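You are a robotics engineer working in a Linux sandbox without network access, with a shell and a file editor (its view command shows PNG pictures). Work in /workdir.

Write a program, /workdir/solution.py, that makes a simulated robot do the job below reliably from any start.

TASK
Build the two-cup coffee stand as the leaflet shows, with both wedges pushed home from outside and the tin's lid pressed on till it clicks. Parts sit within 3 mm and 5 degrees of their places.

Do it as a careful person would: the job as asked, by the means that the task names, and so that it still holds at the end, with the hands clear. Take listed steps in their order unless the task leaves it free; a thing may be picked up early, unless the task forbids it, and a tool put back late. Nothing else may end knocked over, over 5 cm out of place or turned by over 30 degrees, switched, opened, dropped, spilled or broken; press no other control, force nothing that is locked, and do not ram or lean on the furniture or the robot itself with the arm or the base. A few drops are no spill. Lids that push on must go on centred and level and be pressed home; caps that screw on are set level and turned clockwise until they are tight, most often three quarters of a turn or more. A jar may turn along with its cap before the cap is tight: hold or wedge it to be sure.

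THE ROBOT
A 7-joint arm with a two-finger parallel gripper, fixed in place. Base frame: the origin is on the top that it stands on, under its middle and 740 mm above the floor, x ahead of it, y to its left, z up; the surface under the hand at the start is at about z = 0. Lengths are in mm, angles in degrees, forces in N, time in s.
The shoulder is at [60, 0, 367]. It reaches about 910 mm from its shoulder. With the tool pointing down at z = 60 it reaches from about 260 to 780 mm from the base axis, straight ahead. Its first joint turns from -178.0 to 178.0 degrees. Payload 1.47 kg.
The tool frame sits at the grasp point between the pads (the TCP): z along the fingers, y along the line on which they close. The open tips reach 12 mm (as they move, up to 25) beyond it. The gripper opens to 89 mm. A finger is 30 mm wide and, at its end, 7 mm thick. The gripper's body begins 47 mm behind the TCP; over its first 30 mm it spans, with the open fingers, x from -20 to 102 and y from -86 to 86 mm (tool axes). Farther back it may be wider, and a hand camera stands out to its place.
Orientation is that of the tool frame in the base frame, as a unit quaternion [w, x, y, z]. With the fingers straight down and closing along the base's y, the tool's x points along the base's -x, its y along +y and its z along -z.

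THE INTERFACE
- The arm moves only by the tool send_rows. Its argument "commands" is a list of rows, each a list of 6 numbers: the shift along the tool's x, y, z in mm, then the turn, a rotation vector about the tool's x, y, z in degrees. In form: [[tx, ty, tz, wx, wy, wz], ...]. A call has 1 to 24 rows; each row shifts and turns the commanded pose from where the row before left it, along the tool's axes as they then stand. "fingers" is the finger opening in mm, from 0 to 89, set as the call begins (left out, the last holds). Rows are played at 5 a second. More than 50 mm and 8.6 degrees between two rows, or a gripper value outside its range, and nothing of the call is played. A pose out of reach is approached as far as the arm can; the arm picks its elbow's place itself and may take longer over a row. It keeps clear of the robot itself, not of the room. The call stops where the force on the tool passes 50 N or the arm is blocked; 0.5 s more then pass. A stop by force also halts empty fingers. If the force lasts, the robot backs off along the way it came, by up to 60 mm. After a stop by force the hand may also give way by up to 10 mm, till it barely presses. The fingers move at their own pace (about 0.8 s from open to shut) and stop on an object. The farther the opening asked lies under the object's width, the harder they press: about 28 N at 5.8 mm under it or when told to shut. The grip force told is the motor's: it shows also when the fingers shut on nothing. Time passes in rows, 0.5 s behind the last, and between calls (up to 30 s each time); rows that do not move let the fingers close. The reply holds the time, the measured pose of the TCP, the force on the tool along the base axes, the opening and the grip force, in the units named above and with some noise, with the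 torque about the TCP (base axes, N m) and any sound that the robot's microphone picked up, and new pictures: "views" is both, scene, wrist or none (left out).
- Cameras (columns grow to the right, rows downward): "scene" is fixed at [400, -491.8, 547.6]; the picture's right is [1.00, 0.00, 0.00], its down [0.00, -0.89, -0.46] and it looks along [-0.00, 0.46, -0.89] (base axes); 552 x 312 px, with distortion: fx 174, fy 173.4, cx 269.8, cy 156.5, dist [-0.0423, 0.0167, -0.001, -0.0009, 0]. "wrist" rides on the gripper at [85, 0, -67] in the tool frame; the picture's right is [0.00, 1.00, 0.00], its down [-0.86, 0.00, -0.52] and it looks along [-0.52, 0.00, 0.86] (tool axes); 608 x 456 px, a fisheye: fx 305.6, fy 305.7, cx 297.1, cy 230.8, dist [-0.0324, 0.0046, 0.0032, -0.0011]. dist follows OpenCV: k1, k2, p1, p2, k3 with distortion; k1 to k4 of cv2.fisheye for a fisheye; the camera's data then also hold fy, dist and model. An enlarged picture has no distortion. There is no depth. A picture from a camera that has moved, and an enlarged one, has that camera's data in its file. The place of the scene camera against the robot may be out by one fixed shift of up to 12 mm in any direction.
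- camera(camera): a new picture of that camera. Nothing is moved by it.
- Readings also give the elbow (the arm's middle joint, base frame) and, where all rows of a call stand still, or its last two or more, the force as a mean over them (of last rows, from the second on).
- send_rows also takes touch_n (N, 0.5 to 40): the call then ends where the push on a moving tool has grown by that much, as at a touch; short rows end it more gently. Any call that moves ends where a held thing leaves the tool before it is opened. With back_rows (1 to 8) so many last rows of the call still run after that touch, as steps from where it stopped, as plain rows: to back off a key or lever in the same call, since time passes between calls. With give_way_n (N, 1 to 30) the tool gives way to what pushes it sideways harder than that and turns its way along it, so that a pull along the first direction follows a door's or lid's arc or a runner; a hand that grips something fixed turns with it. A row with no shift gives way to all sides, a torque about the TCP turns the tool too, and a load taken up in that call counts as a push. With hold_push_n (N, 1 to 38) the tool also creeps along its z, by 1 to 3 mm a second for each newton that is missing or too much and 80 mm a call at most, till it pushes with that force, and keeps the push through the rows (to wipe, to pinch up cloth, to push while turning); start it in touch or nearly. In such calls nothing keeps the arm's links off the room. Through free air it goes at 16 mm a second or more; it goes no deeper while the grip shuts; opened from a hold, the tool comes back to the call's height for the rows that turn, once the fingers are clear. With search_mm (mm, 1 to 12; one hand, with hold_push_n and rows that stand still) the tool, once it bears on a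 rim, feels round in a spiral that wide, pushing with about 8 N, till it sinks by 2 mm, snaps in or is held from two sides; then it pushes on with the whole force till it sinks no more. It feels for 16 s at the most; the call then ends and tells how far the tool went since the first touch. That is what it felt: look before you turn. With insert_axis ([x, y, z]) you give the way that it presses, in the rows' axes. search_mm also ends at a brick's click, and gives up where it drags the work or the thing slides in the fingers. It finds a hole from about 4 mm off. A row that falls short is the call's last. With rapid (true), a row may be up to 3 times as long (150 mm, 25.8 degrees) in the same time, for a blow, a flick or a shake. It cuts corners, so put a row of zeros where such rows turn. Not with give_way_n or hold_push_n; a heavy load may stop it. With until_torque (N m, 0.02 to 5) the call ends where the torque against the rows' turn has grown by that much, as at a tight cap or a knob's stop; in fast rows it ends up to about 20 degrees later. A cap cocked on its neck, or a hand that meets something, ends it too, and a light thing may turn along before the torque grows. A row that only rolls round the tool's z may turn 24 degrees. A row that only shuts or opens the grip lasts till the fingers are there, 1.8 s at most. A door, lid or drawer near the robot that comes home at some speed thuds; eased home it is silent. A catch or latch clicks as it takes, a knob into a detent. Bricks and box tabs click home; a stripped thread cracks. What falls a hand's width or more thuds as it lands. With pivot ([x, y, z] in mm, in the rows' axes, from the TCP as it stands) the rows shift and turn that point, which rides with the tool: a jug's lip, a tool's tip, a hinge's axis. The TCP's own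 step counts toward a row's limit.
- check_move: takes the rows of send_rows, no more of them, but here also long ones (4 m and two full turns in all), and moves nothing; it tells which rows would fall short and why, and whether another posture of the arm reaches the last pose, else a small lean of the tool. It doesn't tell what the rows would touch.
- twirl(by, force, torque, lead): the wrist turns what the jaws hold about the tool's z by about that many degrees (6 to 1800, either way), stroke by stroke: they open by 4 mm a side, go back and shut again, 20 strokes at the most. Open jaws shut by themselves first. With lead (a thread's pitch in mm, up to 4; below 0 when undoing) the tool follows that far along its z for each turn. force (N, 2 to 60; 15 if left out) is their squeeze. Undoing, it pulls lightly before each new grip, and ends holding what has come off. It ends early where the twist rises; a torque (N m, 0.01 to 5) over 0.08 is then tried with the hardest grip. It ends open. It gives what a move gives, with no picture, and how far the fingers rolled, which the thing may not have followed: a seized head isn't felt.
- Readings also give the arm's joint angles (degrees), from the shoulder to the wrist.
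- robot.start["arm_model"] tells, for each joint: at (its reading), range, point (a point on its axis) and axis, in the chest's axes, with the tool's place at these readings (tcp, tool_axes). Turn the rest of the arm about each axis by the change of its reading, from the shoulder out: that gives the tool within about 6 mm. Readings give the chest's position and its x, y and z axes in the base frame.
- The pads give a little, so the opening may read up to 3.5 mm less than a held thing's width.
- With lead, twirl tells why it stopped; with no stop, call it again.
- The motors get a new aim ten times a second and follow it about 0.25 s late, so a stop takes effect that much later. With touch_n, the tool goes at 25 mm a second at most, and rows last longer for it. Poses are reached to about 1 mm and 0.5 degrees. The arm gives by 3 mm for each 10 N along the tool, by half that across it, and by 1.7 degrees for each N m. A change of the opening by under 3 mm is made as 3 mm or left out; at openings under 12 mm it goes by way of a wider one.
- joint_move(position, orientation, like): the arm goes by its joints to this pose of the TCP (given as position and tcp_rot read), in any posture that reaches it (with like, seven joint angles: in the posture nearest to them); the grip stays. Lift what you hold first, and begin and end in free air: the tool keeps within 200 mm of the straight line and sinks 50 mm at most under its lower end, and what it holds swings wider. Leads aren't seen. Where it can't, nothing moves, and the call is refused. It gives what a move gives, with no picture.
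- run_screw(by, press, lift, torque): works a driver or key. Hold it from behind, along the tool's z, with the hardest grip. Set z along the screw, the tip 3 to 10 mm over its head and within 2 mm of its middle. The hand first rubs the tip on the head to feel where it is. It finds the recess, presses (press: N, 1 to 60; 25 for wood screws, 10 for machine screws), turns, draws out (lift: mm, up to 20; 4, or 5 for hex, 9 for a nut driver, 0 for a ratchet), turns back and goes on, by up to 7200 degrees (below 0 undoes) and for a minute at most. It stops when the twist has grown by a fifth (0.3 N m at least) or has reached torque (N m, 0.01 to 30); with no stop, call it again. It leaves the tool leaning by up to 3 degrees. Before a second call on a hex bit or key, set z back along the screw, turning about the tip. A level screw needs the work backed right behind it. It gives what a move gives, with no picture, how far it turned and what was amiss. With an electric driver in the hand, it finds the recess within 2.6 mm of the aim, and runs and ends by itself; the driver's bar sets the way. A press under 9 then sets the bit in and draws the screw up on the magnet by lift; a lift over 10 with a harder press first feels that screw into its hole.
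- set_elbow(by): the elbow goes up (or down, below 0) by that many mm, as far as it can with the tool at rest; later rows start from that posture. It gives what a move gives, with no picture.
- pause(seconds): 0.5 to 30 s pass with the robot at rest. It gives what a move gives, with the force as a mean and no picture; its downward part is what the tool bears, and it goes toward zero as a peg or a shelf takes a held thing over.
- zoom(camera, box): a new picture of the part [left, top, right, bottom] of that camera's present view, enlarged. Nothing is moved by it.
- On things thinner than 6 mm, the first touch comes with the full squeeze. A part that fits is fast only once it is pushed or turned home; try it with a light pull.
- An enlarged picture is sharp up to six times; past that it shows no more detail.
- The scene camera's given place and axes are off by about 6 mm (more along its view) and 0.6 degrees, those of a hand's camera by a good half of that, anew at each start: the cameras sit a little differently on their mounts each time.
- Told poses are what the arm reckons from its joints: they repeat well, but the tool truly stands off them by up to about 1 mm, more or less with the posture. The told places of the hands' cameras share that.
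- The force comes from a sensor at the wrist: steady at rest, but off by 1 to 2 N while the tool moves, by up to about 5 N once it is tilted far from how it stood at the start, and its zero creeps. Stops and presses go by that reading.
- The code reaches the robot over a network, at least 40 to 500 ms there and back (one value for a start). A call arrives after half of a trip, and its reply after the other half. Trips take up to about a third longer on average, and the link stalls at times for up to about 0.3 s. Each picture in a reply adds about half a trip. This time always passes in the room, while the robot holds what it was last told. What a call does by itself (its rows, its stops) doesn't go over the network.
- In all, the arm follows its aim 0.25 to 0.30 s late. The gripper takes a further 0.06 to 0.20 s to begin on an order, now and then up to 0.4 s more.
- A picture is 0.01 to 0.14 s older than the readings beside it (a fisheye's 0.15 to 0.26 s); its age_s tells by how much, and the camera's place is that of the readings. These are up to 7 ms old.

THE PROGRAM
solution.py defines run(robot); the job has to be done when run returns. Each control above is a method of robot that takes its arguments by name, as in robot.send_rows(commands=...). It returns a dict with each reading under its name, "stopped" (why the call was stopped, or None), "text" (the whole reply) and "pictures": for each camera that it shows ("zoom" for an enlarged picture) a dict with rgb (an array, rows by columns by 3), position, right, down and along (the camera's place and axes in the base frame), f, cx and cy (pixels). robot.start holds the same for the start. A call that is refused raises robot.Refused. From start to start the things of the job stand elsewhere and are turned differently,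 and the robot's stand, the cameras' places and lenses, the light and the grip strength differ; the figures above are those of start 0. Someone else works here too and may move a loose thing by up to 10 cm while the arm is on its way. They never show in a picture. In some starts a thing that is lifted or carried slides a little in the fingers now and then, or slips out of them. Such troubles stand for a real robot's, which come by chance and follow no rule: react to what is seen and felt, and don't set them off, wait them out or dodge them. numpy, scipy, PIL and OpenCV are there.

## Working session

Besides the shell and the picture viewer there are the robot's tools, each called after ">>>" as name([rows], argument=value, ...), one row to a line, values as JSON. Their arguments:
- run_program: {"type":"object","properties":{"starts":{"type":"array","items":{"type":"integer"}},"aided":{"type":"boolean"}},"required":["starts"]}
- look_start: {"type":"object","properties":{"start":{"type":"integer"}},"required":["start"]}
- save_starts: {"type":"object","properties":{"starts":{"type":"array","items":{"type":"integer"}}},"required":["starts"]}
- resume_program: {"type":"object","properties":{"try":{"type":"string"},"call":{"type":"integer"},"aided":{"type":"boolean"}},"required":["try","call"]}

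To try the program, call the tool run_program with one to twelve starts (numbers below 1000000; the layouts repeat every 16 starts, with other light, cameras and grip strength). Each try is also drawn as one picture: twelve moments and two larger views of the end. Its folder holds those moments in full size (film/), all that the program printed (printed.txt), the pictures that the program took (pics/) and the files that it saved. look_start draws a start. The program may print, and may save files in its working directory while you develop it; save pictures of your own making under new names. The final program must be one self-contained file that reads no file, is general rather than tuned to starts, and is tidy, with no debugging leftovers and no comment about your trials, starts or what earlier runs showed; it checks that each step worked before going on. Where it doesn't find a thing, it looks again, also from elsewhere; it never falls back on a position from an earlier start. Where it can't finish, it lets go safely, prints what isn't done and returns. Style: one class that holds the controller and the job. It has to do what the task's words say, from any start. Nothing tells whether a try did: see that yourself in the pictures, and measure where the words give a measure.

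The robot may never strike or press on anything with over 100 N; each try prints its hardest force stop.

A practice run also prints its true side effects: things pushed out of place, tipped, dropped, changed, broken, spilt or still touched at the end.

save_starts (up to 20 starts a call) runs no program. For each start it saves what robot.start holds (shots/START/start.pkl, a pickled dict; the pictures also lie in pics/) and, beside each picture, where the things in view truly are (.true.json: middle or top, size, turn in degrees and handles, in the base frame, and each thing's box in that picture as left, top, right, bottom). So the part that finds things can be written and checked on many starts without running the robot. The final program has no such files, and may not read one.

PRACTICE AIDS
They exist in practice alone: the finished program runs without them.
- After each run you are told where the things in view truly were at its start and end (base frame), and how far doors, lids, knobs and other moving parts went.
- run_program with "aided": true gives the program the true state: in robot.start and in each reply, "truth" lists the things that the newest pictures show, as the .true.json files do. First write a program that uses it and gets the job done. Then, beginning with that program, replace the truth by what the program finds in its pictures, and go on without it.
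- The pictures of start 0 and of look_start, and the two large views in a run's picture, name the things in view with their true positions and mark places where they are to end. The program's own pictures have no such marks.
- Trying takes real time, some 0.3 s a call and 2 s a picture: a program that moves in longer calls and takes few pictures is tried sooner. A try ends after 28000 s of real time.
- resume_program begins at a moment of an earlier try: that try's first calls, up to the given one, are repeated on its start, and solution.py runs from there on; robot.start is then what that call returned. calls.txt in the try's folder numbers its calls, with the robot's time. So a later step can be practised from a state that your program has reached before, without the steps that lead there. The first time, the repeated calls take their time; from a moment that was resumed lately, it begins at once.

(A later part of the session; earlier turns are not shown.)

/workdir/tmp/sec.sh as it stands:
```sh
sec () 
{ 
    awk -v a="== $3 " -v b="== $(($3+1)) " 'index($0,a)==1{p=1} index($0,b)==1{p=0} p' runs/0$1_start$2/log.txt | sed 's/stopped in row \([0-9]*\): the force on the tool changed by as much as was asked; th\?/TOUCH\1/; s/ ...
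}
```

```bash
cd /workdir && for s in 2 6 9 13 15 1; do echo "=== $s"; cat runs/061_start$s/printed.txt | head -5; grep -v "^call .* snap\|zoom" runs/061_start$s/log.txt | cut -c1-200 | tail -32; done | head -230
```

```text
=== 2
 v31 board ok 0.80 at [205.6  71.    0.   -1.5   0.   -0. ] d [-0.2  0.2  0.   0.   0.   0.1]
 drag spot [260.   130.     0.    -1.51   0.    -0.  ] 0.3
   #87 t157.1 send_ {} p[238.9, 117.2, 30.1] F[0.0, 0.2, -2.7] w51.3/27.3 q[45, 20, -24, 164, -78, -3, 12]  
   #88 t159.6 send_ {'touch_n': 12} p[252.1, 131.2, 30.2] F[-0.3, 0.2, -2.9] w51.3/27.5 q[36, 19, -12, 164, -65, 2, 1]  
   #89 t161.9 send_ {'touch_n': 12} p[266.0, 145.5, 30.6] F[0.0, 0.2, -2.7] w51.3/28.2 q[32, 19, -5, 161, -57, 4, -4]  
   #90 t164.3 send_ {'touch_n': 12} p[279.3, 160.2, 29.6] F[-0.2, 0.1, -2.6] w51.3/27.4 q[29, 20, 0, 159, -52, 7, -8]  
   #91 t166.6 send_ {'touch_n': 12} p[293.3, 173.8, 29.5] F[-0.2, 0.3, -2.4] w51.3/27.6 q[26, 21, 4, 156, -48, 9, -11]  
   #92 t167.8 send_ {} p[293.8, 174.2, 26.5] F[0.0, 0.0, -1.3] w51.3/27.7 q[27, 22, 3, 155, -48, 8, -10]  
   #93 t170.5 send_ {'fingers': 54.4} p[293.7, 174.3, 26.5] F[0.1, 0.1, 0.3] w54.8/0.1 q[27, 22, 3, 155, -48, 8, -10]  
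   #94 t171.7 send_ {'fingers': 58.5} p[293.7, 174.2, 26.4] F[0.1, 0.4, 0.5] w58.9/0.0 q[27, 22, 3, 155, -48, 8, -10]  
   #95 t173.2 send_ {} p[294.0, 177.2, 51.4] F[-0.1, 0.1, 0.2] w58.9/0.1 q[21, 16, 11, 158, -39, 13, -18]  
   #96 t174.6 send_ {'fingers': 67.5} p[294.1, 177.2, 51.3] F[-0.2, -0.1, 0.4] w67.6/0.1 q[21, 16, 11, 158, -40, 13, -18]  
   #97 t176.0 send_ {} p[293.7, 183.0, 105.5] F[-0.1, 0.2, 0.1] w67.6/0.0 q[13, 2, 26, 160, -14, 23, -36]  
 grip board #4 lean 0 yaw 88 spin None room 10.5
 v32 board ok 0.83 at [259.8 127.5   0.   -1.9   0.   -0. ] d [-0.7 -0.9  0.   0.   0.  -0.4]
 v33 board ok 0.75 at [259.8 127.4   0.   -1.9   0.   -0. ] d [ 0. -0.  0. -0.  0. -0.]
 drag spot [260.   130.     0.    -1.89   0.    -0.  ] 0.1
   #108 t196.5 send_ {} p[289.8, 81.3, 27.2] F[-0.1, -0.2, -2.4] w50.8/27.2 q[21, 20, -1, 170, 0, -10, 112]  
   #109 t197.6 send_ {'touch_n': 12} p[290.0, 82.0, 27.8] F[-0.2, 0.0, -2.1] w50.8/27.5 q[21, 20, -1, 170, 0, -10, 112]  
   #110 t198.8 send_ {'touch_n': 12} p[290.1, 82.0, 27.8] F[0.1, -0.2, -2.5] w50.8/27.4 q[21, 20, -1, 170, 0, -10, 112]  
   #111 t199.9 send_ {'touch_n': 12} p[290.7, 83.1, 27.9] F[0.0, 0.1, -2.5] w50.8/27.1 q[21, 20, -1, 170, 0, -9, 112]  
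   #112 t201.1 send_ {'touch_n': 12} p[290.2, 83.7, 28.2] F[0.2, -0.1, -2.5] w50.8/27.5 q[21, 20, -1, 170, 0, -9, 112]  
   #113 t202.2 send_ {} p[290.3, 83.6, 25.4] F[0.4, -0.8, -2.6] w50.8/27.6 q[21, 20, -1, 169, 0, -10, 112]  
   #114 t204.2 send_ {'fingers': 53.9} p[290.2, 83.6, 25.4] F[-0.1, -0.1, 0.4] w53.6/0.0 q[21, 20, -1, 169, 0, -10, 112]  
   #115 t205.6 send_ {'fingers': 58.0} p[290.2, 83.6, 25.4] F[-0.1, 0.1, 0.6] w57.7/0.0 q[21, 21, -1, 169, 0, -10, 112]  
   #116 t207.1 send_ {} p[290.3, 83.9, 50.9] F[0.2, -0.1, 0.3] w57.7/0.0 q[21, 12, -1, 172, 1, -3, 112]  
   #117 t208.5 send_ {'fingers': 67.0} p[290.4, 83.9, 50.9] F[-0.1, -0.1, 0.7] w66.4/0.1 q[21, 12, -1, 172, 1, -3, 112]  
   #118 t209.8 send_ {} p[290.2, 83.9, 105.6] F[0.1, -0.1, 0.2] w66.4/0.1 q[24, -8, -5, 174, -4, 14, 115]  
 grip board #0 lean 0 yaw 178 spin 0 room 25.0
 v34 board ok 0.78 at [260.1 129.4   0.   -1.8   0.   -0. ] d [ 0.3 -0.2  0.   0.   0.   0.1]
 v35 board ok 0.68 at [260.4 129.5   0.   -1.6   0.   -0. ] d [ 0.3  0.1  0.  -0.   0.   0.2]
   #132 t238.1 send_ {'touch_n': 3} p[244.6, 129.9, 25.4] F[-0.3, -0.1, -2.5] w45.5/27.6 q[35, 20, 0, 173, -1, -13, 38] stopped in row 7: the force on the tool changed by as much as was asked; th 
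=== 6
 v17 full parts rack ok 0.97 at [374.9  95.2  12.   -0.3   0.   -0. ] d [-0.1  3.   0.  -0.   0.  -0.3]
 v18 full sock rack ok 0.73 at [ 458.6 -584.8  110.    -0.1   -0.     0. ] d [ 1.5  1.7 -0.   0.  -0.   1.3]
 v19 board ok 0.90 at [217.4  66.7  -0.    5.8  -0.    0. ] d [-2.9 -0.7 -0.   0.  -0.   0.1]
 v20 lid ok 0.86 at [ 198.1 -278.9    0.     1.2    0.     0. ] d [-0.5  0.5  0.   0.   0.   0.2]
 v21 tin ok 0.90 at [ 109.1 -325.3    0.     0.7    0.    -0. ] d [-2.7  0.   0.  -0.   0.   0.1]
 v22 cup ok 0.85 at [ 187.4 -476.     0.   -26.8   -0.     0. ] d [-1.  -0.3  0.   0.  -0.  -2.2]
 v23 cup ok 0.89 at [ 172.  -600.1    0.    17.    -0.    -0. ] d [-1.7 -1.3  0.  -0.  -0.   0.9]
 v24 dish ok 0.74 at [ 286.9 -475.3    0.    -6.6    0.     0. ] d [-3.7 -1.4  0.   0.   0.   0. ]
 v25 dish ok 0.89 at [ 264.  -607.7    0.     1.4    0.    -0. ] d [-4.9 -2.3  0.  -0.   0.   0. ]
 v26 collar ok 0.96 at [ 310.1 -711.6   -0.    -2.1    0.     0. ] d [-0.2 -2.6 -0.   0.   0.   0.1]
 v27 collar ok 0.97 at [ 215.4 -718.3    0.     2.7    0.    -0. ] d [-6.2 -2.5  0.  -0.   0.  -0.1]
 v28 wedge ok 0.87 at [ 136.8 -257.7   -0.    98.2   -0.    -0. ] d [ 0.8  1.1 -0.  -0.  -0.   2. ]
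 v29 wedge ok 0.89 at [ 212.2 -106.2   -0.   -91.8    0.    -0. ] d [-1.2 -0.5 -0.  -0.   0.  -6.8]
 grip board #12 lean 6 yaw -84 spin None room 22.7
 v30 board ok 0.99 at [217.2  67.9  -0.    6.1  -0.   -0. ] d [-0.1  1.2 -0.  -0.  -0.   0.3]
 v31 board ok 0.87 at [217.1  67.7  -0.    5.9  -0.   -0. ] d [-0.1 -0.2 -0.  -0.  -0.  -0.2]
 drag spot [260.   140.    -0.     5.94  -0.    -0.  ] 0.3
   #85 t136.7 send_ {} p[253.1, 28.2, 29.6] F[-0.2, 0.1, -3.1] w51.3/27.2 q[-14, 19, 8, 163, -111, 9, 9]  
   #86 t139.9 send_ {'touch_n': 12} p[263.9, 46.6, 30.1] F[0.4, 0.0, -2.8] w51.3/27.0 q[-10, 19, 9, 162, -102, 9, 4]  
   #87 t142.3 send_ {'touch_n': 12} p[275.5, 64.7, 29.3] F[0.4, -0.1, -2.6] w51.3/27.8 q[-8, 20, 11, 161, -94, 10, 1]  
   #88 t144.7 send_ {'touch_n': 12} p[286.0, 82.4, 29.8] F[-0.1, 0.0, -3.1] w51.3/26.9 q[-6, 20, 13, 160, -87, 11, -3]  
   #89 t147.1 send_ {'touch_n': 12} p[296.9, 100.8, 29.3] F[0.2, -0.3, -2.7] w51.3/27.9 q[-4, 21, 16, 158, -80, 12, -6]  
   #90 t148.1 send_ {} p[297.2, 100.5, 26.4] F[0.4, 0.1, -2.8] w51.3/27.9 q[-4, 22, 15, 157, -82, 12, -4]  
   #91 t149.9 send_ {'fingers': 54.4} p[296.9, 100.8, 26.1] F[0.1, -0.2, 0.4] w54.7/0.1 q[-4, 22, 15, 157, -82, 12, -4]  
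   #92 t150.9 send_ {'fingers': 58.5} p[296.9, 100.8, 26.0] F[0.0, 0.0, 0.2] w58.9/0.1 q[-4, 22, 15, 157, -82, 12, -4]  
   #93 t152.3 send_ {} p[296.1, 103.8, 50.1] F[0.0, 0.1, 0.3] w58.9/0.0 q[-8, 15, 21, 162, -66, 12, -18]  
   #94 t153.5 send_ {'fingers': 67.5} p[296.2, 103.8, 50.1] F[0.1, 0.0, 0.3] w67.6/0.0 q[-8, 15, 21, 162, -66, 12, -18]  
   #95 t154.9 send_ {} p[295.3, 109.1, 105.5] F[0.3, 0.0, 0.3] w67.6/0.0 q[-12, -7, 41, 169, -4, 18, -63]  
 grip board #0 lean 0 yaw -174 spin 0 room 25.0
 v32 board ok 0.93 at [261.9 139.6  -0.    5.7  -0.   -0. ] d [ 0.9 -0.2 -0.   0.  -0.  -0.3]
 v33 board ok 0.91 at [261.8 139.7  -0.    5.7  -0.   -0. ] d [-0.1  0.1  0.  -0.   0.   0.1]
   #109 t182.3 send_ {'touch_n': 3} p[246.4, 139.0, 25.8] F[-0.1, 0.3, -2.1] w45.5/27.1 q[36, 20, 1, 172, 2, -12, 30] stopped in row 6: the force on the tool changed by as much as was asked; th 
=== 9
 v17 full parts rack ok 0.96 at [374.8  95.4  12.   -0.2   0.   -0. ] d [-0.3  1.4  0.  -0.   0.  -0.1]
 v18 full sock rack ok 0.75 at [ 460.  -584.8  110.    -0.1   -0.     0. ] d [-1.2  0.9  0.   0.  -0.   0.6]
 v19 board ok 0.95 at [219.5 112.    0.   17.3  -0.   -0. ] d [-3.6  1.3  0.  -0.  -0.  -0.2]
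 v20 lid ok 0.86 at [ 135.1 -273.     0.     0.1    0.     0. ] d [-0.9  1.1  0.   0.   0.   0. ]
 v21 tin ok 0.95 at [ 155.3 -383.3    0.     0.4    0.     0. ] d [-0.2 -1.   0.   0.   0.   0. ]
 v22 cup ok 0.85 at [ 171.1 -574.7    0.     5.5   -0.    -0. ] d [-0.8 -0.5  0.  -0.  -0.  -1.1]
 v23 cup ok 0.85 at [ 118.6 -475.2    0.    31.6   -0.     0. ] d [ 1.1  0.9  0.   0.  -0.   0.9]
 v24 dish ok 0.81 at [ 326.3 -491.8    0.     1.7    0.    -0. ] d [-4.6 -1.5  0.  -0.   0.   0.1]
 v25 dish ok 0.87 at [ 301.7 -595.     0.    -8.5   -0.    -0. ] d [-3.5 -2.4  0.  -0.  -0.   0. ]
 v26 collar ok 0.98 at [ 321.4 -718.7    0.     2.1    0.    -0. ] d [ 0.4 -2.9  0.  -0.   0.   0. ]
 v27 collar ok 0.97 at [ 214.3 -732.     0.    -0.2    0.    -0. ] d [-1.1 -3.   0.  -0.   0.   0. ]
 v28 wedge ok 0.83 at [ 186.9 -291.4   -0.    89.2   -0.    -0. ] d [ 4.   3.  -0.  -0.  -0.   3.7]
 v29 wedge ok 0.91 at [ 202.4 -118.4   -0.  -120.3    0.    -0. ] d [ 3.4 -0.2 -0.  -0.   0.  -6.6]
 grip board #10 lean 6 yaw 107 spin None room 25.0
 v30 board ok 1.00 at [220.5 111.1   0.   17.4  -0.   -0. ] d [ 0.7 -1.2  0.  -0.   0.   0.1]
 v31 board ok 0.86 at [220.2 110.9   0.   17.4  -0.    0. ] d [-0.3 -0.1  0.   0.  -0.  -0.1]
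 drag spot [240.   250.     0.    17.36  -0.     0.  ] 2.2
   #85 t146.6 send_ {} p[265.0, 75.3, 29.7] F[0.0, 0.5, -3.5] w51.2/25.0 q[29, 20, 3, 160, 107, 5, -2]  
   #86 t150.6 send_ {'touch_n': 12} p[270.7, 110.3, 30.2] F[0.0, 0.5, -3.4] w51.2/25.6 q[30, 20, 9, 158, 100, 2, 11]  
   #87 t153.9 send_ {'touch_n': 12} p[275.8, 145.1, 29.7] F[-0.1, 0.5, -3.3] w51.2/25.0 q[31, 22, 13, 156, 92, 0, 24]  
   #88 t157.2 send_ {'touch_n': 12} p[281.0, 179.7, 28.9] F[0.1, 0.5, -3.3] w51.2/25.3 q[36, 23, 13, 155, 80, 0, 41]  
   #89 t160.4 send_ {'touch_n': 12} p[286.6, 214.2, 28.0] F[-0.1, 0.5, -3.2] w51.2/25.6 q[45, 24, 7, 152, 69, 2, 55]  
   #90 t161.5 send_ {} p[286.9, 214.3, 26.7] F[0.5, 0.5, -0.7] w51.2/25.7 q[44, 24, 9, 152, 71, 2, 53]  
   #91 t164.6 send_ {'fingers': 54.300000000000004} p[287.7, 214.5, 27.9] F[0.3, 0.6, -0.1] w54.8/0.1 q[45, 24, 7, 152, 69, 2, 55]  
   #92 t165.7 send_ {'fingers': 58.5} p[287.1, 213.8, 27.0] F[0.1, 0.5, -0.3] w58.8/0.0 q[44, 24, 8, 152, 69, 2, 55]  
   #93 t167.1 send_ {} p[287.7, 211.4, 50.4] F[0.0, 0.5, -0.2] w58.8/0.1 q[52, 17, -1, 156, 58, 6, 65]  
   #94 t168.4 send_ {'fingers': 67.5} p[287.7, 211.5, 50.3] F[0.0, 0.6, -0.4] w67.6/0.1 q[52, 18, -1, 156, 58, 6, 65]  
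   #95 t169.7 send_ {} p[289.4, 206.0, 105.1] F[0.2, 0.5, -0.4] w67.6/0.1 q[63, 2, -19, 163, 25, 15, 92]  
 grip board #0 lean 0 yaw -163 spin 0 room 13.9
 v32 board ok 0.90 at [242.4 249.3   0.   17.8  -0.    0. ] d [ 0.2 -0.   0.  -0.   0.   0.4]
 v33 board ok 0.73 at [242.5 249.5   0.   17.8   0.    0. ] d [ 0.2  0.1  0.  -0.   0.  -0. ]
   #109 t195.7 send_ {'touch_n': 3} p[227.5, 244.7, 25.6] F[0.2, 0.6, -3.1] w45.6/25.4 q[54, 22, 0, 160, -5, -3, 42] stopped in row 6: the force on the tool changed by as much as was asked; th 
=== 13
 v17 full parts rack ok 0.97 at [374.8  95.   12.   -0.3   0.   -0. ] d [-1.2  6.5  0.  -0.   0.   0.1]
 v18 full sock rack ok 0.81 at [ 460.2 -585.2  110.    -0.    -0.     0. ] d [-0.7  0.6 -0.   0.  -0.   0.5]
 v19 board ok 0.91 at [215.7 111.1   0.   -8.2  -0.   -0. ] d [-3.   0.2  0.  -0.  -0.  -0.7]
 v20 lid ok 0.91 at [ 171.8 -292.8    0.    -2.8    0.     0. ] d [-0.4  0.7  0.   0.   0.   0.2]
 v21 tin ok 0.97 at [ 189.  -385.9    0.     0.2    0.     0. ] d [-0.7 -0.8  0.   0.   0.   0. ]
 v22 cup ok 0.85 at [ 234.3 -476.4    0.   -10.9   -0.     0. ] d [ 0.4 -0.4  0.   0.  -0.  -0.4]
 v23 cup ok 0.85 at [ 117.9 -498.5    0.   -27.3   -0.     0. ] d [ 0.4  0.4  0.   0.  -0.  -5.1]
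 v24 dish ok 0.80 at [ 320.1 -498.8    0.    -1.9    0.    -0. ] d [-3.7 -1.3  0.  -0.   0.  -0.1]
 v25 dish ok 0.89 at [ 290.3 -590.6    0.    -1.    -0.    -0. ] d [-3.2 -1.9  0.  -0.  -0.  -0. ]
 v26 collar ok 0.96 at [ 201.4 -706.5   -0.     7.4    0.     0. ] d [-5.  -1.6 -0.   0.   0.  -0. ]
 v27 collar ok 1.00 at [ 109.5 -639.2    0.     2.3    0.    -0. ] d [-5.6 -2.8  0.  -0.   0.  -0. ]
 v28 wedge ok 0.93 at [ 146.1 -224.3    0.    93.    -0.     0. ] d [ 0.1  0.8  0.   0.  -0.   4.9]
 v29 wedge ok 0.91 at [ 175.7 -124.7   -0.   -82.8   -0.    -0. ] d [-1.1 -0.3 -0.  -0.  -0.  -3.4]
 grip board #2 lean 0 yaw 82 spin None room 24.8
 v30 board ok 0.98 at [215.9 111.1  -0.   -7.9  -0.   -0. ] d [ 0.2  0.  -0.  -0.  -0.   0.2]
 v31 board ok 0.92 at [215.3 110.8  -0.   -8.   -0.    0. ] d [-0.6 -0.4 -0.   0.  -0.  -0. ]
 drag spot [260.   130.    -0.    -7.96  -0.     0.  ] 0.3
   #85 t137.2 send_ {} p[253.8, 151.4, 27.7] F[-0.3, -0.2, -3.2] w50.8/27.9 q[40, 20, -5, 169, -9, -10, 143]  
   #86 t139.0 send_ {'touch_n': 12} p[265.5, 156.7, 28.8] F[-0.5, -0.4, -2.9] w50.8/27.5 q[39, 20, -4, 167, -10, -7, 143]  
   #87 t140.8 send_ {'touch_n': 12} p[276.9, 161.6, 29.2] F[-0.3, -0.3, -2.9] w50.8/27.4 q[37, 20, -3, 165, -10, -6, 142]  
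   #88 t142.7 send_ {'touch_n': 12} p[287.3, 166.4, 29.2] F[-0.4, -0.2, -3.0] w50.8/27.8 q[36, 21, -2, 163, -10, -4, 142]  
   #89 t144.5 send_ {'touch_n': 12} p[299.0, 171.3, 29.2] F[-0.4, -0.5, -2.9] w50.8/27.6 q[35, 21, -1, 161, -10, -3, 141]  
   #90 t145.5 send_ {} p[298.9, 171.5, 26.1] F[-0.4, -0.1, -3.0] w50.8/27.9 q[35, 22, -2, 161, -10, -3, 141]  
   #91 t147.3 send_ {'fingers': 53.9} p[298.9, 171.4, 26.0] F[-0.3, -0.1, 0.0] w53.6/0.0 q[35, 22, -2, 161, -10, -3, 141]  
   #92 t148.5 send_ {'fingers': 58.0} p[298.8, 171.4, 26.0] F[-0.3, 0.0, -0.1] w57.6/0.0 q[35, 22, -2, 161, -10, -3, 141]  
   #93 t149.9 send_ {} p[299.0, 171.5, 50.7] F[-0.3, -0.2, -0.5] w57.6/0.0 q[32, 15, 1, 163, -9, 2, 140]  
   #94 t151.3 send_ {'fingers': 67.0} p[299.0, 171.5, 50.7] F[-0.3, -0.3, -0.3] w66.4/0.1 q[32, 15, 1, 163, -9, 2, 140]  
   #95 t152.5 send_ {} p[298.7, 171.0, 105.7] F[0.0, 0.0, 0.1] w66.4/0.0 q[27, -1, 9, 165, 0, 16, 134]  
 grip board #0 lean 0 yaw 172 spin 0 room 25.0
 v32 board ok 0.89 at [262.2 131.7  -0.   -8.   -0.    0. ] d [ 1.7  0.9  0.  -0.  -0.  -0.1]
 v33 board ok 0.91 at [262.3 131.6  -0.   -8.   -0.    0. ] d [ 0.1 -0.1  0.  -0.   0.   0. ]
   #109 t178.6 send_ {'touch_n': 3} p[246.2, 134.4, 25.8] F[-0.3, -0.1, -3.0] w45.6/27.3 q[36, 20, -1, 172, -3, -12, 46] stopped in row 6: the force on the tool changed by as much as was asked; th 
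=== 15
 v17 full parts rack ok 0.97 at [375.3  95.6  12.    0.   -0.   -0. ] d [-2.2  5.6 -0.  -0.  -0.   0. ]
 v18 full sock rack ok 0.72 at [ 460.6 -584.8  110.     0.     0.     0. ] d [-0.5  0.6  0.   0.   0.   0.2]
 v19 board ok 0.94 at [206.9 125.1   0.    1.6  -0.   -0. ] d [-2.8  0.4  0.  -0.  -0.   0.1]
 v20 lid ok 0.85 at [ 174.2 -330.5    0.     2.8    0.     0. ] d [-1.  -0.3  0.   0.   0.  -0. ]
 v21 tin ok 0.99 at [ 173.6 -424.8    0.    -0.1    0.    -0. ] d [-1.  -0.3  0.  -0.   0.  -0.1]
 v22 cup ok 0.86 at [  87.9 -362.2    0.    24.2    0.     0. ] d [0.  1.6 0.  0.  0.  2.3]
 v23 cup ok 0.78 at [ 104.4 -576.1    0.     7.9   -0.    -0. ] d [-0.   0.2  0.  -0.  -0.  -0.1]
 v24 dish ok 0.89 at [ 322.  -580.1    0.    -1.3   -0.    -0. ] d [-3.9 -3.4  0.  -0.  -0.  -0. ]
 v25 dish ok 0.81 at [ 320.9 -485.7    0.     2.6    0.    -0. ] d [-3.6  0.2  0.  -0.   0.   0. ]
 v26 collar ok 1.00 at [ 216.8 -616.9    0.     3.1   -0.    -0. ] d [-2.5 -1.4  0.  -0.  -0.  -0. ]
 v27 collar ok 0.97 at [ 184.8 -725.2    0.     1.     0.    -0. ] d [-6.1 -3.5  0.  -0.   0.  -0.1]
 v28 wedge ok 0.87 at [ 176.3 -224.3   -0.    86.4   -0.     0. ] d [-0.1  1.3 -0.   0.  -0.   1.7]
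 v29 wedge ok 0.88 at [170.6 -96.3  -0.  -83.   -0.   -0. ] d [ 0.2 -1.8 -0.  -0.  -0.  -7. ]
 grip board #2 lean 0 yaw 92 spin None room 10.7
 v30 board ok 0.98 at [207.9 124.7  -0.    1.7  -0.   -0. ] d [ 0.9 -0.4 -0.  -0.  -0.   0.1]
 v31 board ok 0.93 at [207.4 124.4  -0.    1.9  -0.   -0. ] d [-0.5 -0.3 -0.  -0.  -0.   0.2]
 drag spot [240.   160.    -0.     1.92  -0.    -0.  ] 0.2
   #84 t144.0 send_ {} p[238.2, 170.5, 27.7] F[-0.6, -0.3, -3.3] w50.7/26.2 q[45, 20, -4, 169, -9, -9, 139]  
   #85 t146.0 send_ {'touch_n': 12} p[246.6, 179.5, 28.6] F[-0.6, -0.3, -3.4] w50.7/26.9 q[45, 20, -3, 167, -9, -7, 139]  
   #86 t147.9 send_ {'touch_n': 12} p[255.0, 188.1, 28.8] F[-0.5, -0.3, -3.1] w50.7/26.8 q[44, 20, -2, 165, -9, -6, 139]  
   #87 t149.8 send_ {'touch_n': 12} p[263.1, 197.1, 28.9] F[-0.4, -0.2, -3.3] w50.7/27.0 q[43, 21, -2, 163, -9, -4, 139]  
   #88 t151.7 send_ {'touch_n': 12} p[271.4, 205.1, 28.8] F[-0.6, -0.2, -3.4] w50.7/26.1 q[43, 21, -1, 161, -8, -2, 139]  
   #89 t152.8 send_ {} p[272.0, 205.8, 26.0] F[-0.5, -0.4, -3.2] w50.7/26.5 q[43, 22, -1, 161, -8, -3, 139]  
   #90 t154.7 send_ {'fingers': 53.800000000000004} p[271.9, 205.7, 25.9] F[-0.7, -0.2, -0.2] w53.4/0.1 q[43, 22, -1, 161, -8, -3, 138]  
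   #91 t156.0 send_ {'fingers': 58.0} p[271.9, 205.7, 25.9] F[-0.4, -0.1, -0.3] w57.7/0.1 q[43, 22, -1, 161, -8, -3, 138]  
   #92 t157.7 send_ {} p[271.7, 205.5, 50.4] F[-0.7, -0.5, -0.1] w57.7/0.1 q[41, 15, 1, 162, -8, 2, 138]  
   #93 t158.9 send_ {'fingers': 67.0} p[271.8, 205.5, 50.4] F[-0.5, -0.2, -0.2] w66.3/0.2 q[41, 15, 1, 162, -8, 2, 138]  
   #94 t160.2 send_ {} p[271.2, 205.3, 105.5] F[-0.4, -0.2, -0.3] w66.3/0.1 q[36, 0, 8, 165, 0, 16, 132]  
 grip board #0 lean 0 yaw -178 spin 0 room 12.4
 v32 board ok 0.93 at [242.1 160.1  -0.    2.1  -0.   -0. ] d [ 1.2  0.6  0.  -0.   0.   0.2]
 v33 board ok 0.89 at [241.7 160.2  -0.    2.1   0.   -0. ] d [-0.4  0.1  0.   0.   0.   0. ]
   #108 t187.7 send_ {'touch_n': 3} p[225.3, 159.7, 25.6] F[-0.4, -0.5, -3.3] w45.6/27.0 q[43, 20, 0, 172, 0, -12, 42] stopped in row 6: the force on the tool changed by as much as was asked; th 
=== 1
 v17 full parts rack ok 0.97 at [376.1  95.1  12.    0.   -0.   -0. ] d [-0.3  6.5 -0.  -0.  -0.   0.5]
 v18 full sock rack ok 0.76 at [ 461.2 -584.6  110.     0.1   -0.     0. ] d [-1.5  0.8  0.   0.  -0.   0.3]
 v19 board ok 0.89 at [200.7  82.6  -0.    9.1  -0.    0. ] d [-3.3  0.2 -0.   0.  -0.  -0.2]
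 v20 lid ok 0.86 at [ 134.  -246.7    0.     0.9    0.     0. ] d [-1.5  0.2  0.   0.   0.   0.1]
 v21 tin ok 0.92 at [ 131.2 -378.2    0.    -0.     0.     0. ] d [-1.8 -0.2  0.   0.   0.  -0.1]
 v22 cup ok 0.92 at [ 107.4 -458.3    0.    -5.9   -0.    -0. ] d [-0.   0.2  0.  -0.  -0.  -3.1]
 v23 cup ok 0.87 at [ 233.9 -509.8    0.    -7.6   -0.    -0. ] d [-0.9  0.1  0.  -0.  -0.  -3.4]
 v24 dish ok 0.77 at [ 322.2 -500.6    0.     0.4    0.    -0. ] d [-3.8 -0.1  0.  -0.   0.   0. ]
 v25 dish ok 0.93 at [ 325.7 -641.8    0.     2.1   -0.    -0. ] d [-4.7 -2.6  0.  -0.  -0.  -0. ]
 v26 collar ok 1.00 at [ 227.  -609.7    0.     1.9    0.    -0. ] d [-3.1 -1.2  0.  -0.   0.  -0. ]
 v27 collar ok 0.93 at [ 114.8 -679.     0.     1.7    0.    -0. ] d [-6.3 -3.1  0.  -0.   0.   0.1]
 v28 wedge ok 0.95 at [ 193.6 -326.8   -0.    74.2    0.     0. ] d [-0.1  1.5 -0.   0.   0.   2.3]
 v29 wedge ok 0.92 at [ 148.6 -144.5   -0.   -82.1   -0.     0. ] d [-1.3 -1.8 -0.   0.  -0.  -5.4]
 grip board #14 lean 25 yaw -171 spin None room 21.4
 v30 board ok 0.81 at [200.6  83.1  -0.    9.2  -0.    0. ] d [ 0.   0.5 -0.   0.  -0.   0. ]
 v31 board ok 0.75 at [200.7  83.2  -0.    8.9  -0.    0. ] d [ 0.1  0.1 -0.   0.  -0.  -0.2]
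 drag spot [240.   170.    -0.     8.95  -0.     0.  ] 0.4
   #86 t157.1 send_ {} p[190.0, 81.2, 34.5] F[0.3, 0.1, -0.2] w48.1/0.2 q[21, 15, 6, 168, 17, 22, 1]  
   #87 t160.4 send_ {'touch_n': 12} p[198.7, 102.8, 34.9] F[0.0, 0.5, 0.1] w48.1/0.3 q[23, 16, 7, 165, 18, 24, 3]  
   #88 t163.1 send_ {'touch_n': 12} p[209.1, 124.5, 34.7] F[0.1, -1.2, 1.0] w48.3/0.5 q[24, 18, 8, 161, 18, 25, 6]  
   #89 t165.6 send_ {'touch_n': 12} p[218.6, 146.3, 35.1] F[-0.1, -1.2, 0.9] w48.3/0.5 q[26, 19, 9, 158, 18, 27, 9]  
   #90 t168.2 send_ {'touch_n': 12} p[229.1, 169.3, 35.2] F[0.3, 1.0, 0.4] w48.1/0.5 q[28, 21, 10, 154, 17, 29, 11]  
   #91 t169.6 send_ {} p[228.3, 168.5, 32.0] F[-0.8, 1.0, 1.1] w48.1/0.6 q[27, 21, 10, 154, 17, 28, 11]  
   #92 t171.6 send_ {'fingers': 51.2} p[228.8, 168.5, 31.9] F[0.5, 0.1, 0.3] w51.2/0.0 q[27, 21, 10, 154, 17, 28, 11]  
   #93 t172.8 send_ {'fingers': 53.0} p[228.7, 168.4, 31.9] F[0.4, 0.2, 0.3] w54.0/0.0 q[27, 21, 10, 154, 17, 28, 11]  
   #94 t174.4 send_ {} p[238.9, 170.2, 54.4] F[0.3, -0.2, -0.2] w54.0/0.1 q[27, 17, 9, 153, 16, 34, 12]  
   #95 t175.8 send_ {'fingers': 62.0} p[238.8, 170.2, 54.2] F[0.3, -0.2, -0.3] w61.9/0.1 q[27, 17, 9, 153, 16, 34, 12]  
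   #96 t177.3 send_ {} p[262.1, 173.4, 104.2] F[0.7, 0.0, 0.0] w61.9/0.1 q[26, 8, 8, 150, 13, 45, 14]  
 grip board #0 lean 0 yaw -171 spin 0 room 9.5
 v32 board ok 0.95 at [236.1 170.6  -0.    5.4  -0.    0. ] d [-3.5  0.7 -0.  -0.  -0.  -3.6]
 v33 board ok 0.91 at [235.8 170.8  -0.    5.5  -0.    0. ] d [-0.2  0.2 -0.  -0.  -0.   0.1]
   #110 t205.8 send_ {'touch_n': 3} p[221.1, 169.9, 25.5] F[0.6, -0.1, -2.8] w45.6/21.8 q[46, 20, 0, 171, -2, -11, 42] stopped in row 6: the force on the tool changed by as much as was asked; th 
```

```bash
cd /workdir && grep -n '"board"' src/a_geometry.py; grep -n -A14 "^def board_shape\|^def board(" src/a_geometry.py; source tmp/sec.sh; sec 54 54 17 70 190
```

```text
286:    "board": board_shape(),
300:FLAT = ("base", "board", "parts rack", "sock rack")
301:LOOSE = ("board", "lid", "tin", "cup", "cup", "dish", "dish", "collar", "collar", "wedge", "wedge")
305:         "wedge": (0, 8, -8, 16, -16), "board": np.arange(-10.5, 10.6, 1.5)}
331:    ("board", pose(-2.5, 35, 161.5)),
339:HOLDERS = {"cup": "dish", "lid": "tin", "wedge": "upright", "crest": "board", "collar": "board", "sock": "collar"}
357:    "board": (42, 30, 0, 10, 8),
424:    "board": board_pinches(),
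482:    return kind == "board" or gap(hand_shape(grip.width + 3), grip.T, SHAPES[kind], grip.aligned, 1) > 0.3
515:    if kind == "board":
236:def board_shape():
237-    rims = [ring(26.5, 14, -15.5, y) for y in (-45, 45)] + [rect(1, 30, y - 9.6, y + 9.6, 14) for y in (-100, 100)]
238-    return solid([box(-57.5, 57.5, -130, 130, 0, 14, 7)], rims + [rect(35, 42, -20.5, 20.5, 14)])
239-
240-
241-def upright_shape():
242-    pieces = [box(-17, 17, -9, 9, -16, 0), prism([(-29, 0), (-29, 23), (-17, 51.5), (29, 51.5), (29, 0)], 9),
243-              box(-17, 29, -9, 9, 51.5, 107),
244-              prism([(-17, 107), (-29, 137), (-29, 161.5), (11.5, 161.5), (11.5, 107)], 9),
245-              box(11.5, 20.6, -9, 9, 107, 133.4), box(20.6, 29, -9, 9, 107, 161.5),
246-              np.vstack([box(-23, 5, -9, 9, 161.5, 199), rect(-20.5, 2.5, -6.5, 6.5, 203)])]
247-    hole = np.array([(-14.6, 9, 174.3), (-14.6, 9, 189.3), (-3.6, 9, 189.3), (-3.6, 9, 174.3)])
248-    return solid(pieces, [hole, hole[::-1] * [1, -1, 1]])
249-
250-
== 17 sock: call 762 t 1285.2 cpu 130
 #763 t1286.4 {} p[296.7, -260.0, 310.2] F[-0.6, -0.2, -0.3] w76.0/0.1 
 #764 t1288.1 joint {} p[317.1, -185.3, 440.6] F[-0.2, 0.4, 0.2] w76.0/0.0 
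 v134 collar ok 1.00 at [ 296.3 -170.7 191.2 120. -0.1 0.3] d [ 0.5 0.7 -0. 0. 0. 0. ]
 grip sock #0 lean 0 yaw 180 spin 0 room 11.0
 #766 t1290.7 {'fingers': 28.0} p[317.0, -185.3, 440.5] F[0.2, -0.1, -0.4] w27.6/0.0 
 #767 t1293.2 joint {} p[399.9, -543.4, 310.9] F[-0.2, 0.3, 0.0] w27.6/0.1 
 #768 t1295.0 {} p[400.1, -542.6, 209.6] F[-0.1, 0.3, -0.4] w27.6/0.0 
 v135 sock ok 0.92 at [ 460.3 -542.9 110. -0.1 0. -0. ] d [ 0.7 -0.1 0. 0. 0. -0.1]
 #771 t1299.7 {'touch_n': 4} p[399.8, -542.3, 149.8] F[-0.1, 0.3, -0.6] w27.6/0.1 
 #772 t1301.7 {'touch_n': 4} p[400.2, -542.4, 125.0] F[-0.3, 0.0, -0.1] w27.6/0.1 
 v136 sock ok 0.77 at [ 460.7 -542.9 110. -0.1 0. -0. ] d [ 0.3 0. -0. 0. 0. 0. ]
 #774 t1303.8 {'fingers': 0.0} p[400.1, -542.4, 125.0] F[-0.6, 0.0, -0.3] w11.2/27.9 
 #775 t1308.9 {'touch_n': 20} p[400.4, -542.7, 226.8] F[-0.1, -0.6, -0.9] w11.2/28.1 
 #776 t1310.5 {} p[400.7, -542.5, 287.3] F[-0.2, -0.2, -1.0] w11.2/27.8 
 #777 t1312.3 {} p[400.6, -542.3, 390.4] F[-0.3, -0.1, -0.2] w11.2/27.8 
 REFUSED joint_move it found no way there; nothing moved [ 236. -171. 391.] [-44. -47. -0. 145. -0. 83. -44.]
 #779 t1314.6 joint {} p[343.0, -350.0, 469.2] F[-0.3, 0.2, -0.6] w11.2/28.2 
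 REFUSED joint_move it found no way there; nothing moved [ 236. -171. 391.] [-44. -47. -0. 145. -0. 83. -44.]
 #782 t1318.3 {} p[236.6, -170.8, 390.9] F[-0.3, -0.2, -0.2] w11.2/27.7 
 #783 t1319.5 {} p[236.4, -170.3, 363.7] F[-0.4, 0.5, -0.6] w11.2/27.8 
 v137 held sock 0.55 0.73 at [ 296.2 -171. 346.4 -0.3 2.8 -0. ] d [-0.5 -0.5 -0.2 0. 0.2 2.6]
 #785 t1323.5 {'touch_n': 4} p[236.3, -170.1, 333.3] F[-0.7, 0.4, -0.2] w11.2/28.2 
 v138 collar MISS 0.00 at [ 297.2 -170.8 191.2 119.9 -0.1 0.3] d [ 0. -0. 0. -0. 0. 0.]
 v138 collar MISS 0.00 at [ 297.2 -170.8 191.2 119.9 -0.1 0.3] d [ 0. -0. 0. -0. 0. 0.]
 #787 t1325.2 {'touch_n': 6} p[236.4, -170.1, 327.7] F[-0.1, 0.3, -0.1] w11.2/27.8 
 #788 t1326.4 {'touch_n': 6} p[236.2, -169.8, 324.6] F[-0.2, 0.0, -0.3] w11.2/28.0 
 #789 t1327.5 {'touch_n': 6} p[236.6, -170.0, 322.2] F[-0.2, 0.0, -0.2] w11.2/27.7 
 #790 t1328.8 {'touch_n': 6} p[236.8, -170.9, 321.3] F[-0.4, 0.1, -0.4] w11.2/27.8 
 #791 t1334.4 {'touch_n': 4} p[234.9, -170.7, 239.0] F[-0.3, 0.5, -0.4] w11.2/27.4 
 #792 t1336.2 {'touch_n': 4} p[235.0, -170.9, 225.9] F[-0.4, -0.4, 0.9] w11.2/27.4 
 #793 t1337.4 {} p[236.1, -170.6, 226.9] F[-0.5, -0.4, -0.8] w11.2/28.2 
 before press [-0.28 -0.28 0. -0.12 0.22 -0.1 ]
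 #794 t1339.1 {'touch_n': 4} p[236.8, -170.6, 225.8] F[-0.8, -0.1, 0.3] w11.2/28.1 TOUCH5 
 after press [ 0.51 -0.4 -0.73 -0.24 -0.12 -0.1 ]
 #795 t1341.3 {'fingers': 14.299999999999999} p[236.8, -170.6, 225.8] F[-0.7, -0.3, -0.2] w14.0/0.2 
 #796 t1342.7 {'fingers': 19.0} p[236.8, -170.7, 225.7] F[-0.7, -0.2, -0.5] w19.2/0.0 
 #797 t1344.3 {} p[235.3, -169.9, 250.8] F[-0.8, -0.1, -0.4] w19.2/0.0 
 #798 t1345.7 {'fingers': 28.0} p[235.2, -170.0, 250.7] F[-0.6, 0.1, -0.3] w27.9/0.1 
 #799 t1347.1 {} p[233.1, -169.4, 305.5] F[-0.3, 0.0, -0.6] w27.9/0.0 
 v139 sock ok 0.97 at [ 297.4 -171.5 211.9 -0.4 0.2 0.3] d [ 0.2 -0.7 -0.3 0.3 0.2 -0.3]
 SEATED sock [ 0.2 -0.7 -0.3 0.3 0.2 -0.3] nominal [ 0.38 -0.8 -0.44] []
 #801 t1349.1 {'fingers': 27.9} p[233.1, -169.5, 305.4] F[-0.4, 0.1, -0.8] w27.9/0.0 
```

```bash
cd /workdir && source tmp/sec.sh; sec 54 54 18 70 190; sec 54 54 19 40 190; ls runs/054_start54 | head -20
```

```text
== 18 sock: call 801 t 1349.1 cpu 133
 #802 t1350.3 {} p[232.9, -170.5, 311.9] F[-0.5, -0.1, -0.4] w27.9/0.0 
 #803 t1352.0 joint {} p[299.4, -264.2, 441.9] F[-0.7, 0.0, -0.3] w27.9/0.0 
 v140 collar ok 1.00 at [ 295.9 -261.4 191.2 120. -0.2 0.2] d [ 0.1 0.7 -0. 0. 0. 0.1]
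 grip sock #1 lean -12 yaw 180 spin 0 room 6.9
 #805 t1354.2 {'fingers': 28.0} p[299.0, -264.1, 441.6] F[-0.5, -0.1, -0.3] w27.9/0.1 
 #806 t1357.0 joint {} p[380.9, -628.9, 312.7] F[-0.2, 0.2, 0.1] w27.9/0.0 
 #807 t1358.8 {} p[381.1, -628.7, 207.5] F[-0.3, 0.4, -0.8] w27.9/0.1 
 v141 sock ok 0.96 at [ 460. -629. 110. -0. -0. -0.] d [ 0.4 -0.2 0. 0. -0. -0. ]
 #810 t1363.4 {'touch_n': 4} p[393.5, -628.3, 149.7] F[-0.2, 0.3, -0.5] w27.9/0.0 
 #811 t1365.4 {'touch_n': 4} p[398.7, -629.2, 125.5] F[-0.3, 0.1, 0.1] w27.9/0.1 
 v142 sock ok 0.91 at [ 460.3 -628.7 110. -0.1 0. -0. ] d [ 0.3 0.2 0. -0. 0. -0. ]
 #813 t1367.8 {'fingers': 0.0} p[398.6, -629.0, 125.1] F[-0.3, 0.0, -0.1] w11.2/27.8 
 #814 t1372.8 {'touch_n': 20} p[398.1, -629.2, 227.1] F[-0.5, 0.0, 0.0] w11.2/28.1 
 #815 t1374.4 {} p[385.5, -628.7, 285.9] F[-0.2, 0.3, -0.6] w11.2/27.9 
 #816 t1376.2 {} p[371.9, -602.1, 392.1] F[-0.3, 0.1, -0.5] w11.2/27.7 
 #817 t1379.0 joint {} p[235.6, -260.5, 391.2] F[-0.6, 0.1, -0.5] w11.2/27.9 
 #818 t1380.2 {} p[235.9, -259.9, 364.2] F[-0.4, 0.2, -0.4] w11.2/28.0 
 v143 held sock 0.75 0.76 at [ 297.4 -260.5 350. -0.2 0. -0. ] d [ 0.2 -0.4 -0.1 -0. 0.2 0. ]
 #820 t1384.0 {'touch_n': 4} p[234.9, -260.0, 333.0] F[-0.1, 0.6, -0.3] w11.2/27.9 
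 v144 collar MISS 0.00 at [ 296.5 -261.2 191.2 119.9 -0.2 0.2] d [ 0. 0. 0. 0. -0. -0.]
 v144 collar MISS 0.00 at [ 296.5 -261.2 191.2 119.9 -0.2 0.2] d [ 0. 0. 0. 0. -0. -0.]
 #822 t1385.7 {'touch_n': 6} p[235.1, -260.8, 327.5] F[-0.6, -0.2, -0.5] w11.2/27.8 
 #823 t1387.0 {'touch_n': 6} p[234.8, -260.7, 325.1] F[-0.4, 0.0, -0.4] w11.2/27.9 
 #824 t1388.1 {'touch_n': 6} p[235.0, -260.9, 322.8] F[-0.5, -0.2, -0.1] w11.2/27.8 
 #825 t1389.3 {'touch_n': 6} p[235.0, -260.2, 320.8] F[-0.8, -0.2, -0.4] w11.2/27.9 
 #826 t1394.9 {'touch_n': 4} p[235.6, -260.2, 237.6] F[-0.3, -0.1, -0.2] w11.2/27.8 
 #827 t1396.6 {'touch_n': 4} p[235.9, -260.8, 224.5] F[-0.2, 0.6, 2.0] w11.2/28.0 
 #828 t1397.8 {} p[235.0, -260.1, 225.0] F[-0.1, -0.2, -0.1] w11.2/27.7 
 before press [ 0.07 0.53 -1.95 -0.16 0.02 0.13]
 #829 t1399.5 {'touch_n': 4} p[235.0, -260.6, 223.8] F[-0.1, 0.6, 0.4] w11.2/27.1 TOUCH4 
 after press [ 0.09 0.03 -3.02 -0.16 -0.09 0.13]
 #830 t1401.7 {'fingers': 14.299999999999999} p[235.0, -260.7, 223.8] F[-0.5, 0.2, -0.6] w14.0/0.0 
 #831 t1403.0 {'fingers': 19.0} p[235.0, -260.7, 223.8] F[0.0, 0.2, -0.6] w19.2/0.0 
 #832 t1404.6 {} p[229.3, -261.1, 248.1] F[-0.4, 0.7, -0.3] w19.2/0.1 
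 #833 t1406.0 {'fingers': 28.0} p[229.4, -261.1, 248.1] F[-0.5, 0.6, -0.4] w27.9/0.0 
 #834 t1407.4 {} p[217.9, -260.9, 302.1] F[-0.6, -0.4, 0.0] w27.9/0.0 
 v145 sock ok 0.97 at [ 296.9 -261.1 211.6 -0.1 0.4 0.1] d [ 0.1 -0.1 -0.6 0.1 0.4 -0.1]
 SEATED sock [ 0.1 -0.1 -0.6 0.1 0.4 -0.1] nominal [-0.08 -0.4 -0.72] []
 #836 t1409.5 {'fingers': 27.9} p[218.0, -260.9, 301.9] F[-0.6, -0.2, -0.2] w27.9/0.0 
== 19 review: call 836 t 1409.5 cpu 137
 #837 t1410.7 {} p[217.7, -260.5, 314.3] F[-0.3, 0.5, 0.1] w27.9/0.1 
 #838 t1413.0 joint {} p[334.2, -346.8, 313.8] F[-0.2, 0.2, -0.2] w27.9/0.0 
 #839 t1414.2 {} p[333.7, -346.7, 303.8] F[-0.6, 0.5, 0.2] w27.9/0.0 
 v146 scoop ok 0.94 at [ 355. -377.4 9.7 0.2 -0.5 -0.1] d [-0.4 0.1 0. 0. -0. 2.7]
 #841 t1416.0 {} p[333.6, -347.2, 314.1] F[-0.5, 0.2, -0.3] w27.9/0.0 
 #842 t1417.9 joint {} p[350.7, -216.1, 460.2] F[-0.6, -0.1, 0.2] w27.9/0.0 
 v147 crest ok 0.94 at [ 350.3 -215.7 202.9 0. 0.2 0.1] d [ 0.5 0.1 0. 0. -0. -0. ]
 #844 t1420.1 joint {} p[275.6, -268.8, 413.7] F[-0.4, 0.4, -0.6] w27.9/0.0 
 v148 sock ok 0.97 at [ 296.8 -261.5 211.6 -0.1 0.4 0.1] d [-0.1 -0.4 -0. -0. 0. 0.1]
 #846 t1422.4 joint {} p[295.6, -190.8, 411.9] F[-0.3, 0.6, -0.5] w27.9/0.1 
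 v149 sock ok 0.91 at [ 296. -170.6 211.9 4.1 0.2 0.3] d [-1.4 0.8 -0. -0. 0. 4.5]
 #848 t1425.3 joint {} p[276.5, -354.1, 329.0] F[-0.4, 0.6, -0.1] w27.9/0.1 
 v150 lid ok 0.94 at [ 289.8 -377.7 77. -0.1 0.2 0. ] d [-1.1 -0.1 -0. 0. -0. -0. ]
 #850 t1430.0 {'touch_n': 15} p[276.2, -353.7, 409.0] F[-0.9, 0.1, -0.3] w27.9/0.1 
== end: call 850 t 1430.0 cpu 139
calls.txt
film
film.png
log.txt
pics
printed.txt
solution.py
state106.pkl
state137.pkl
state162.pkl
state196.pkl
state230.pkl
state261.pkl
state320.pkl
state352.pkl
state409.pkl
state444.pkl
state473.pkl
state526.pkl
state576.pkl
```

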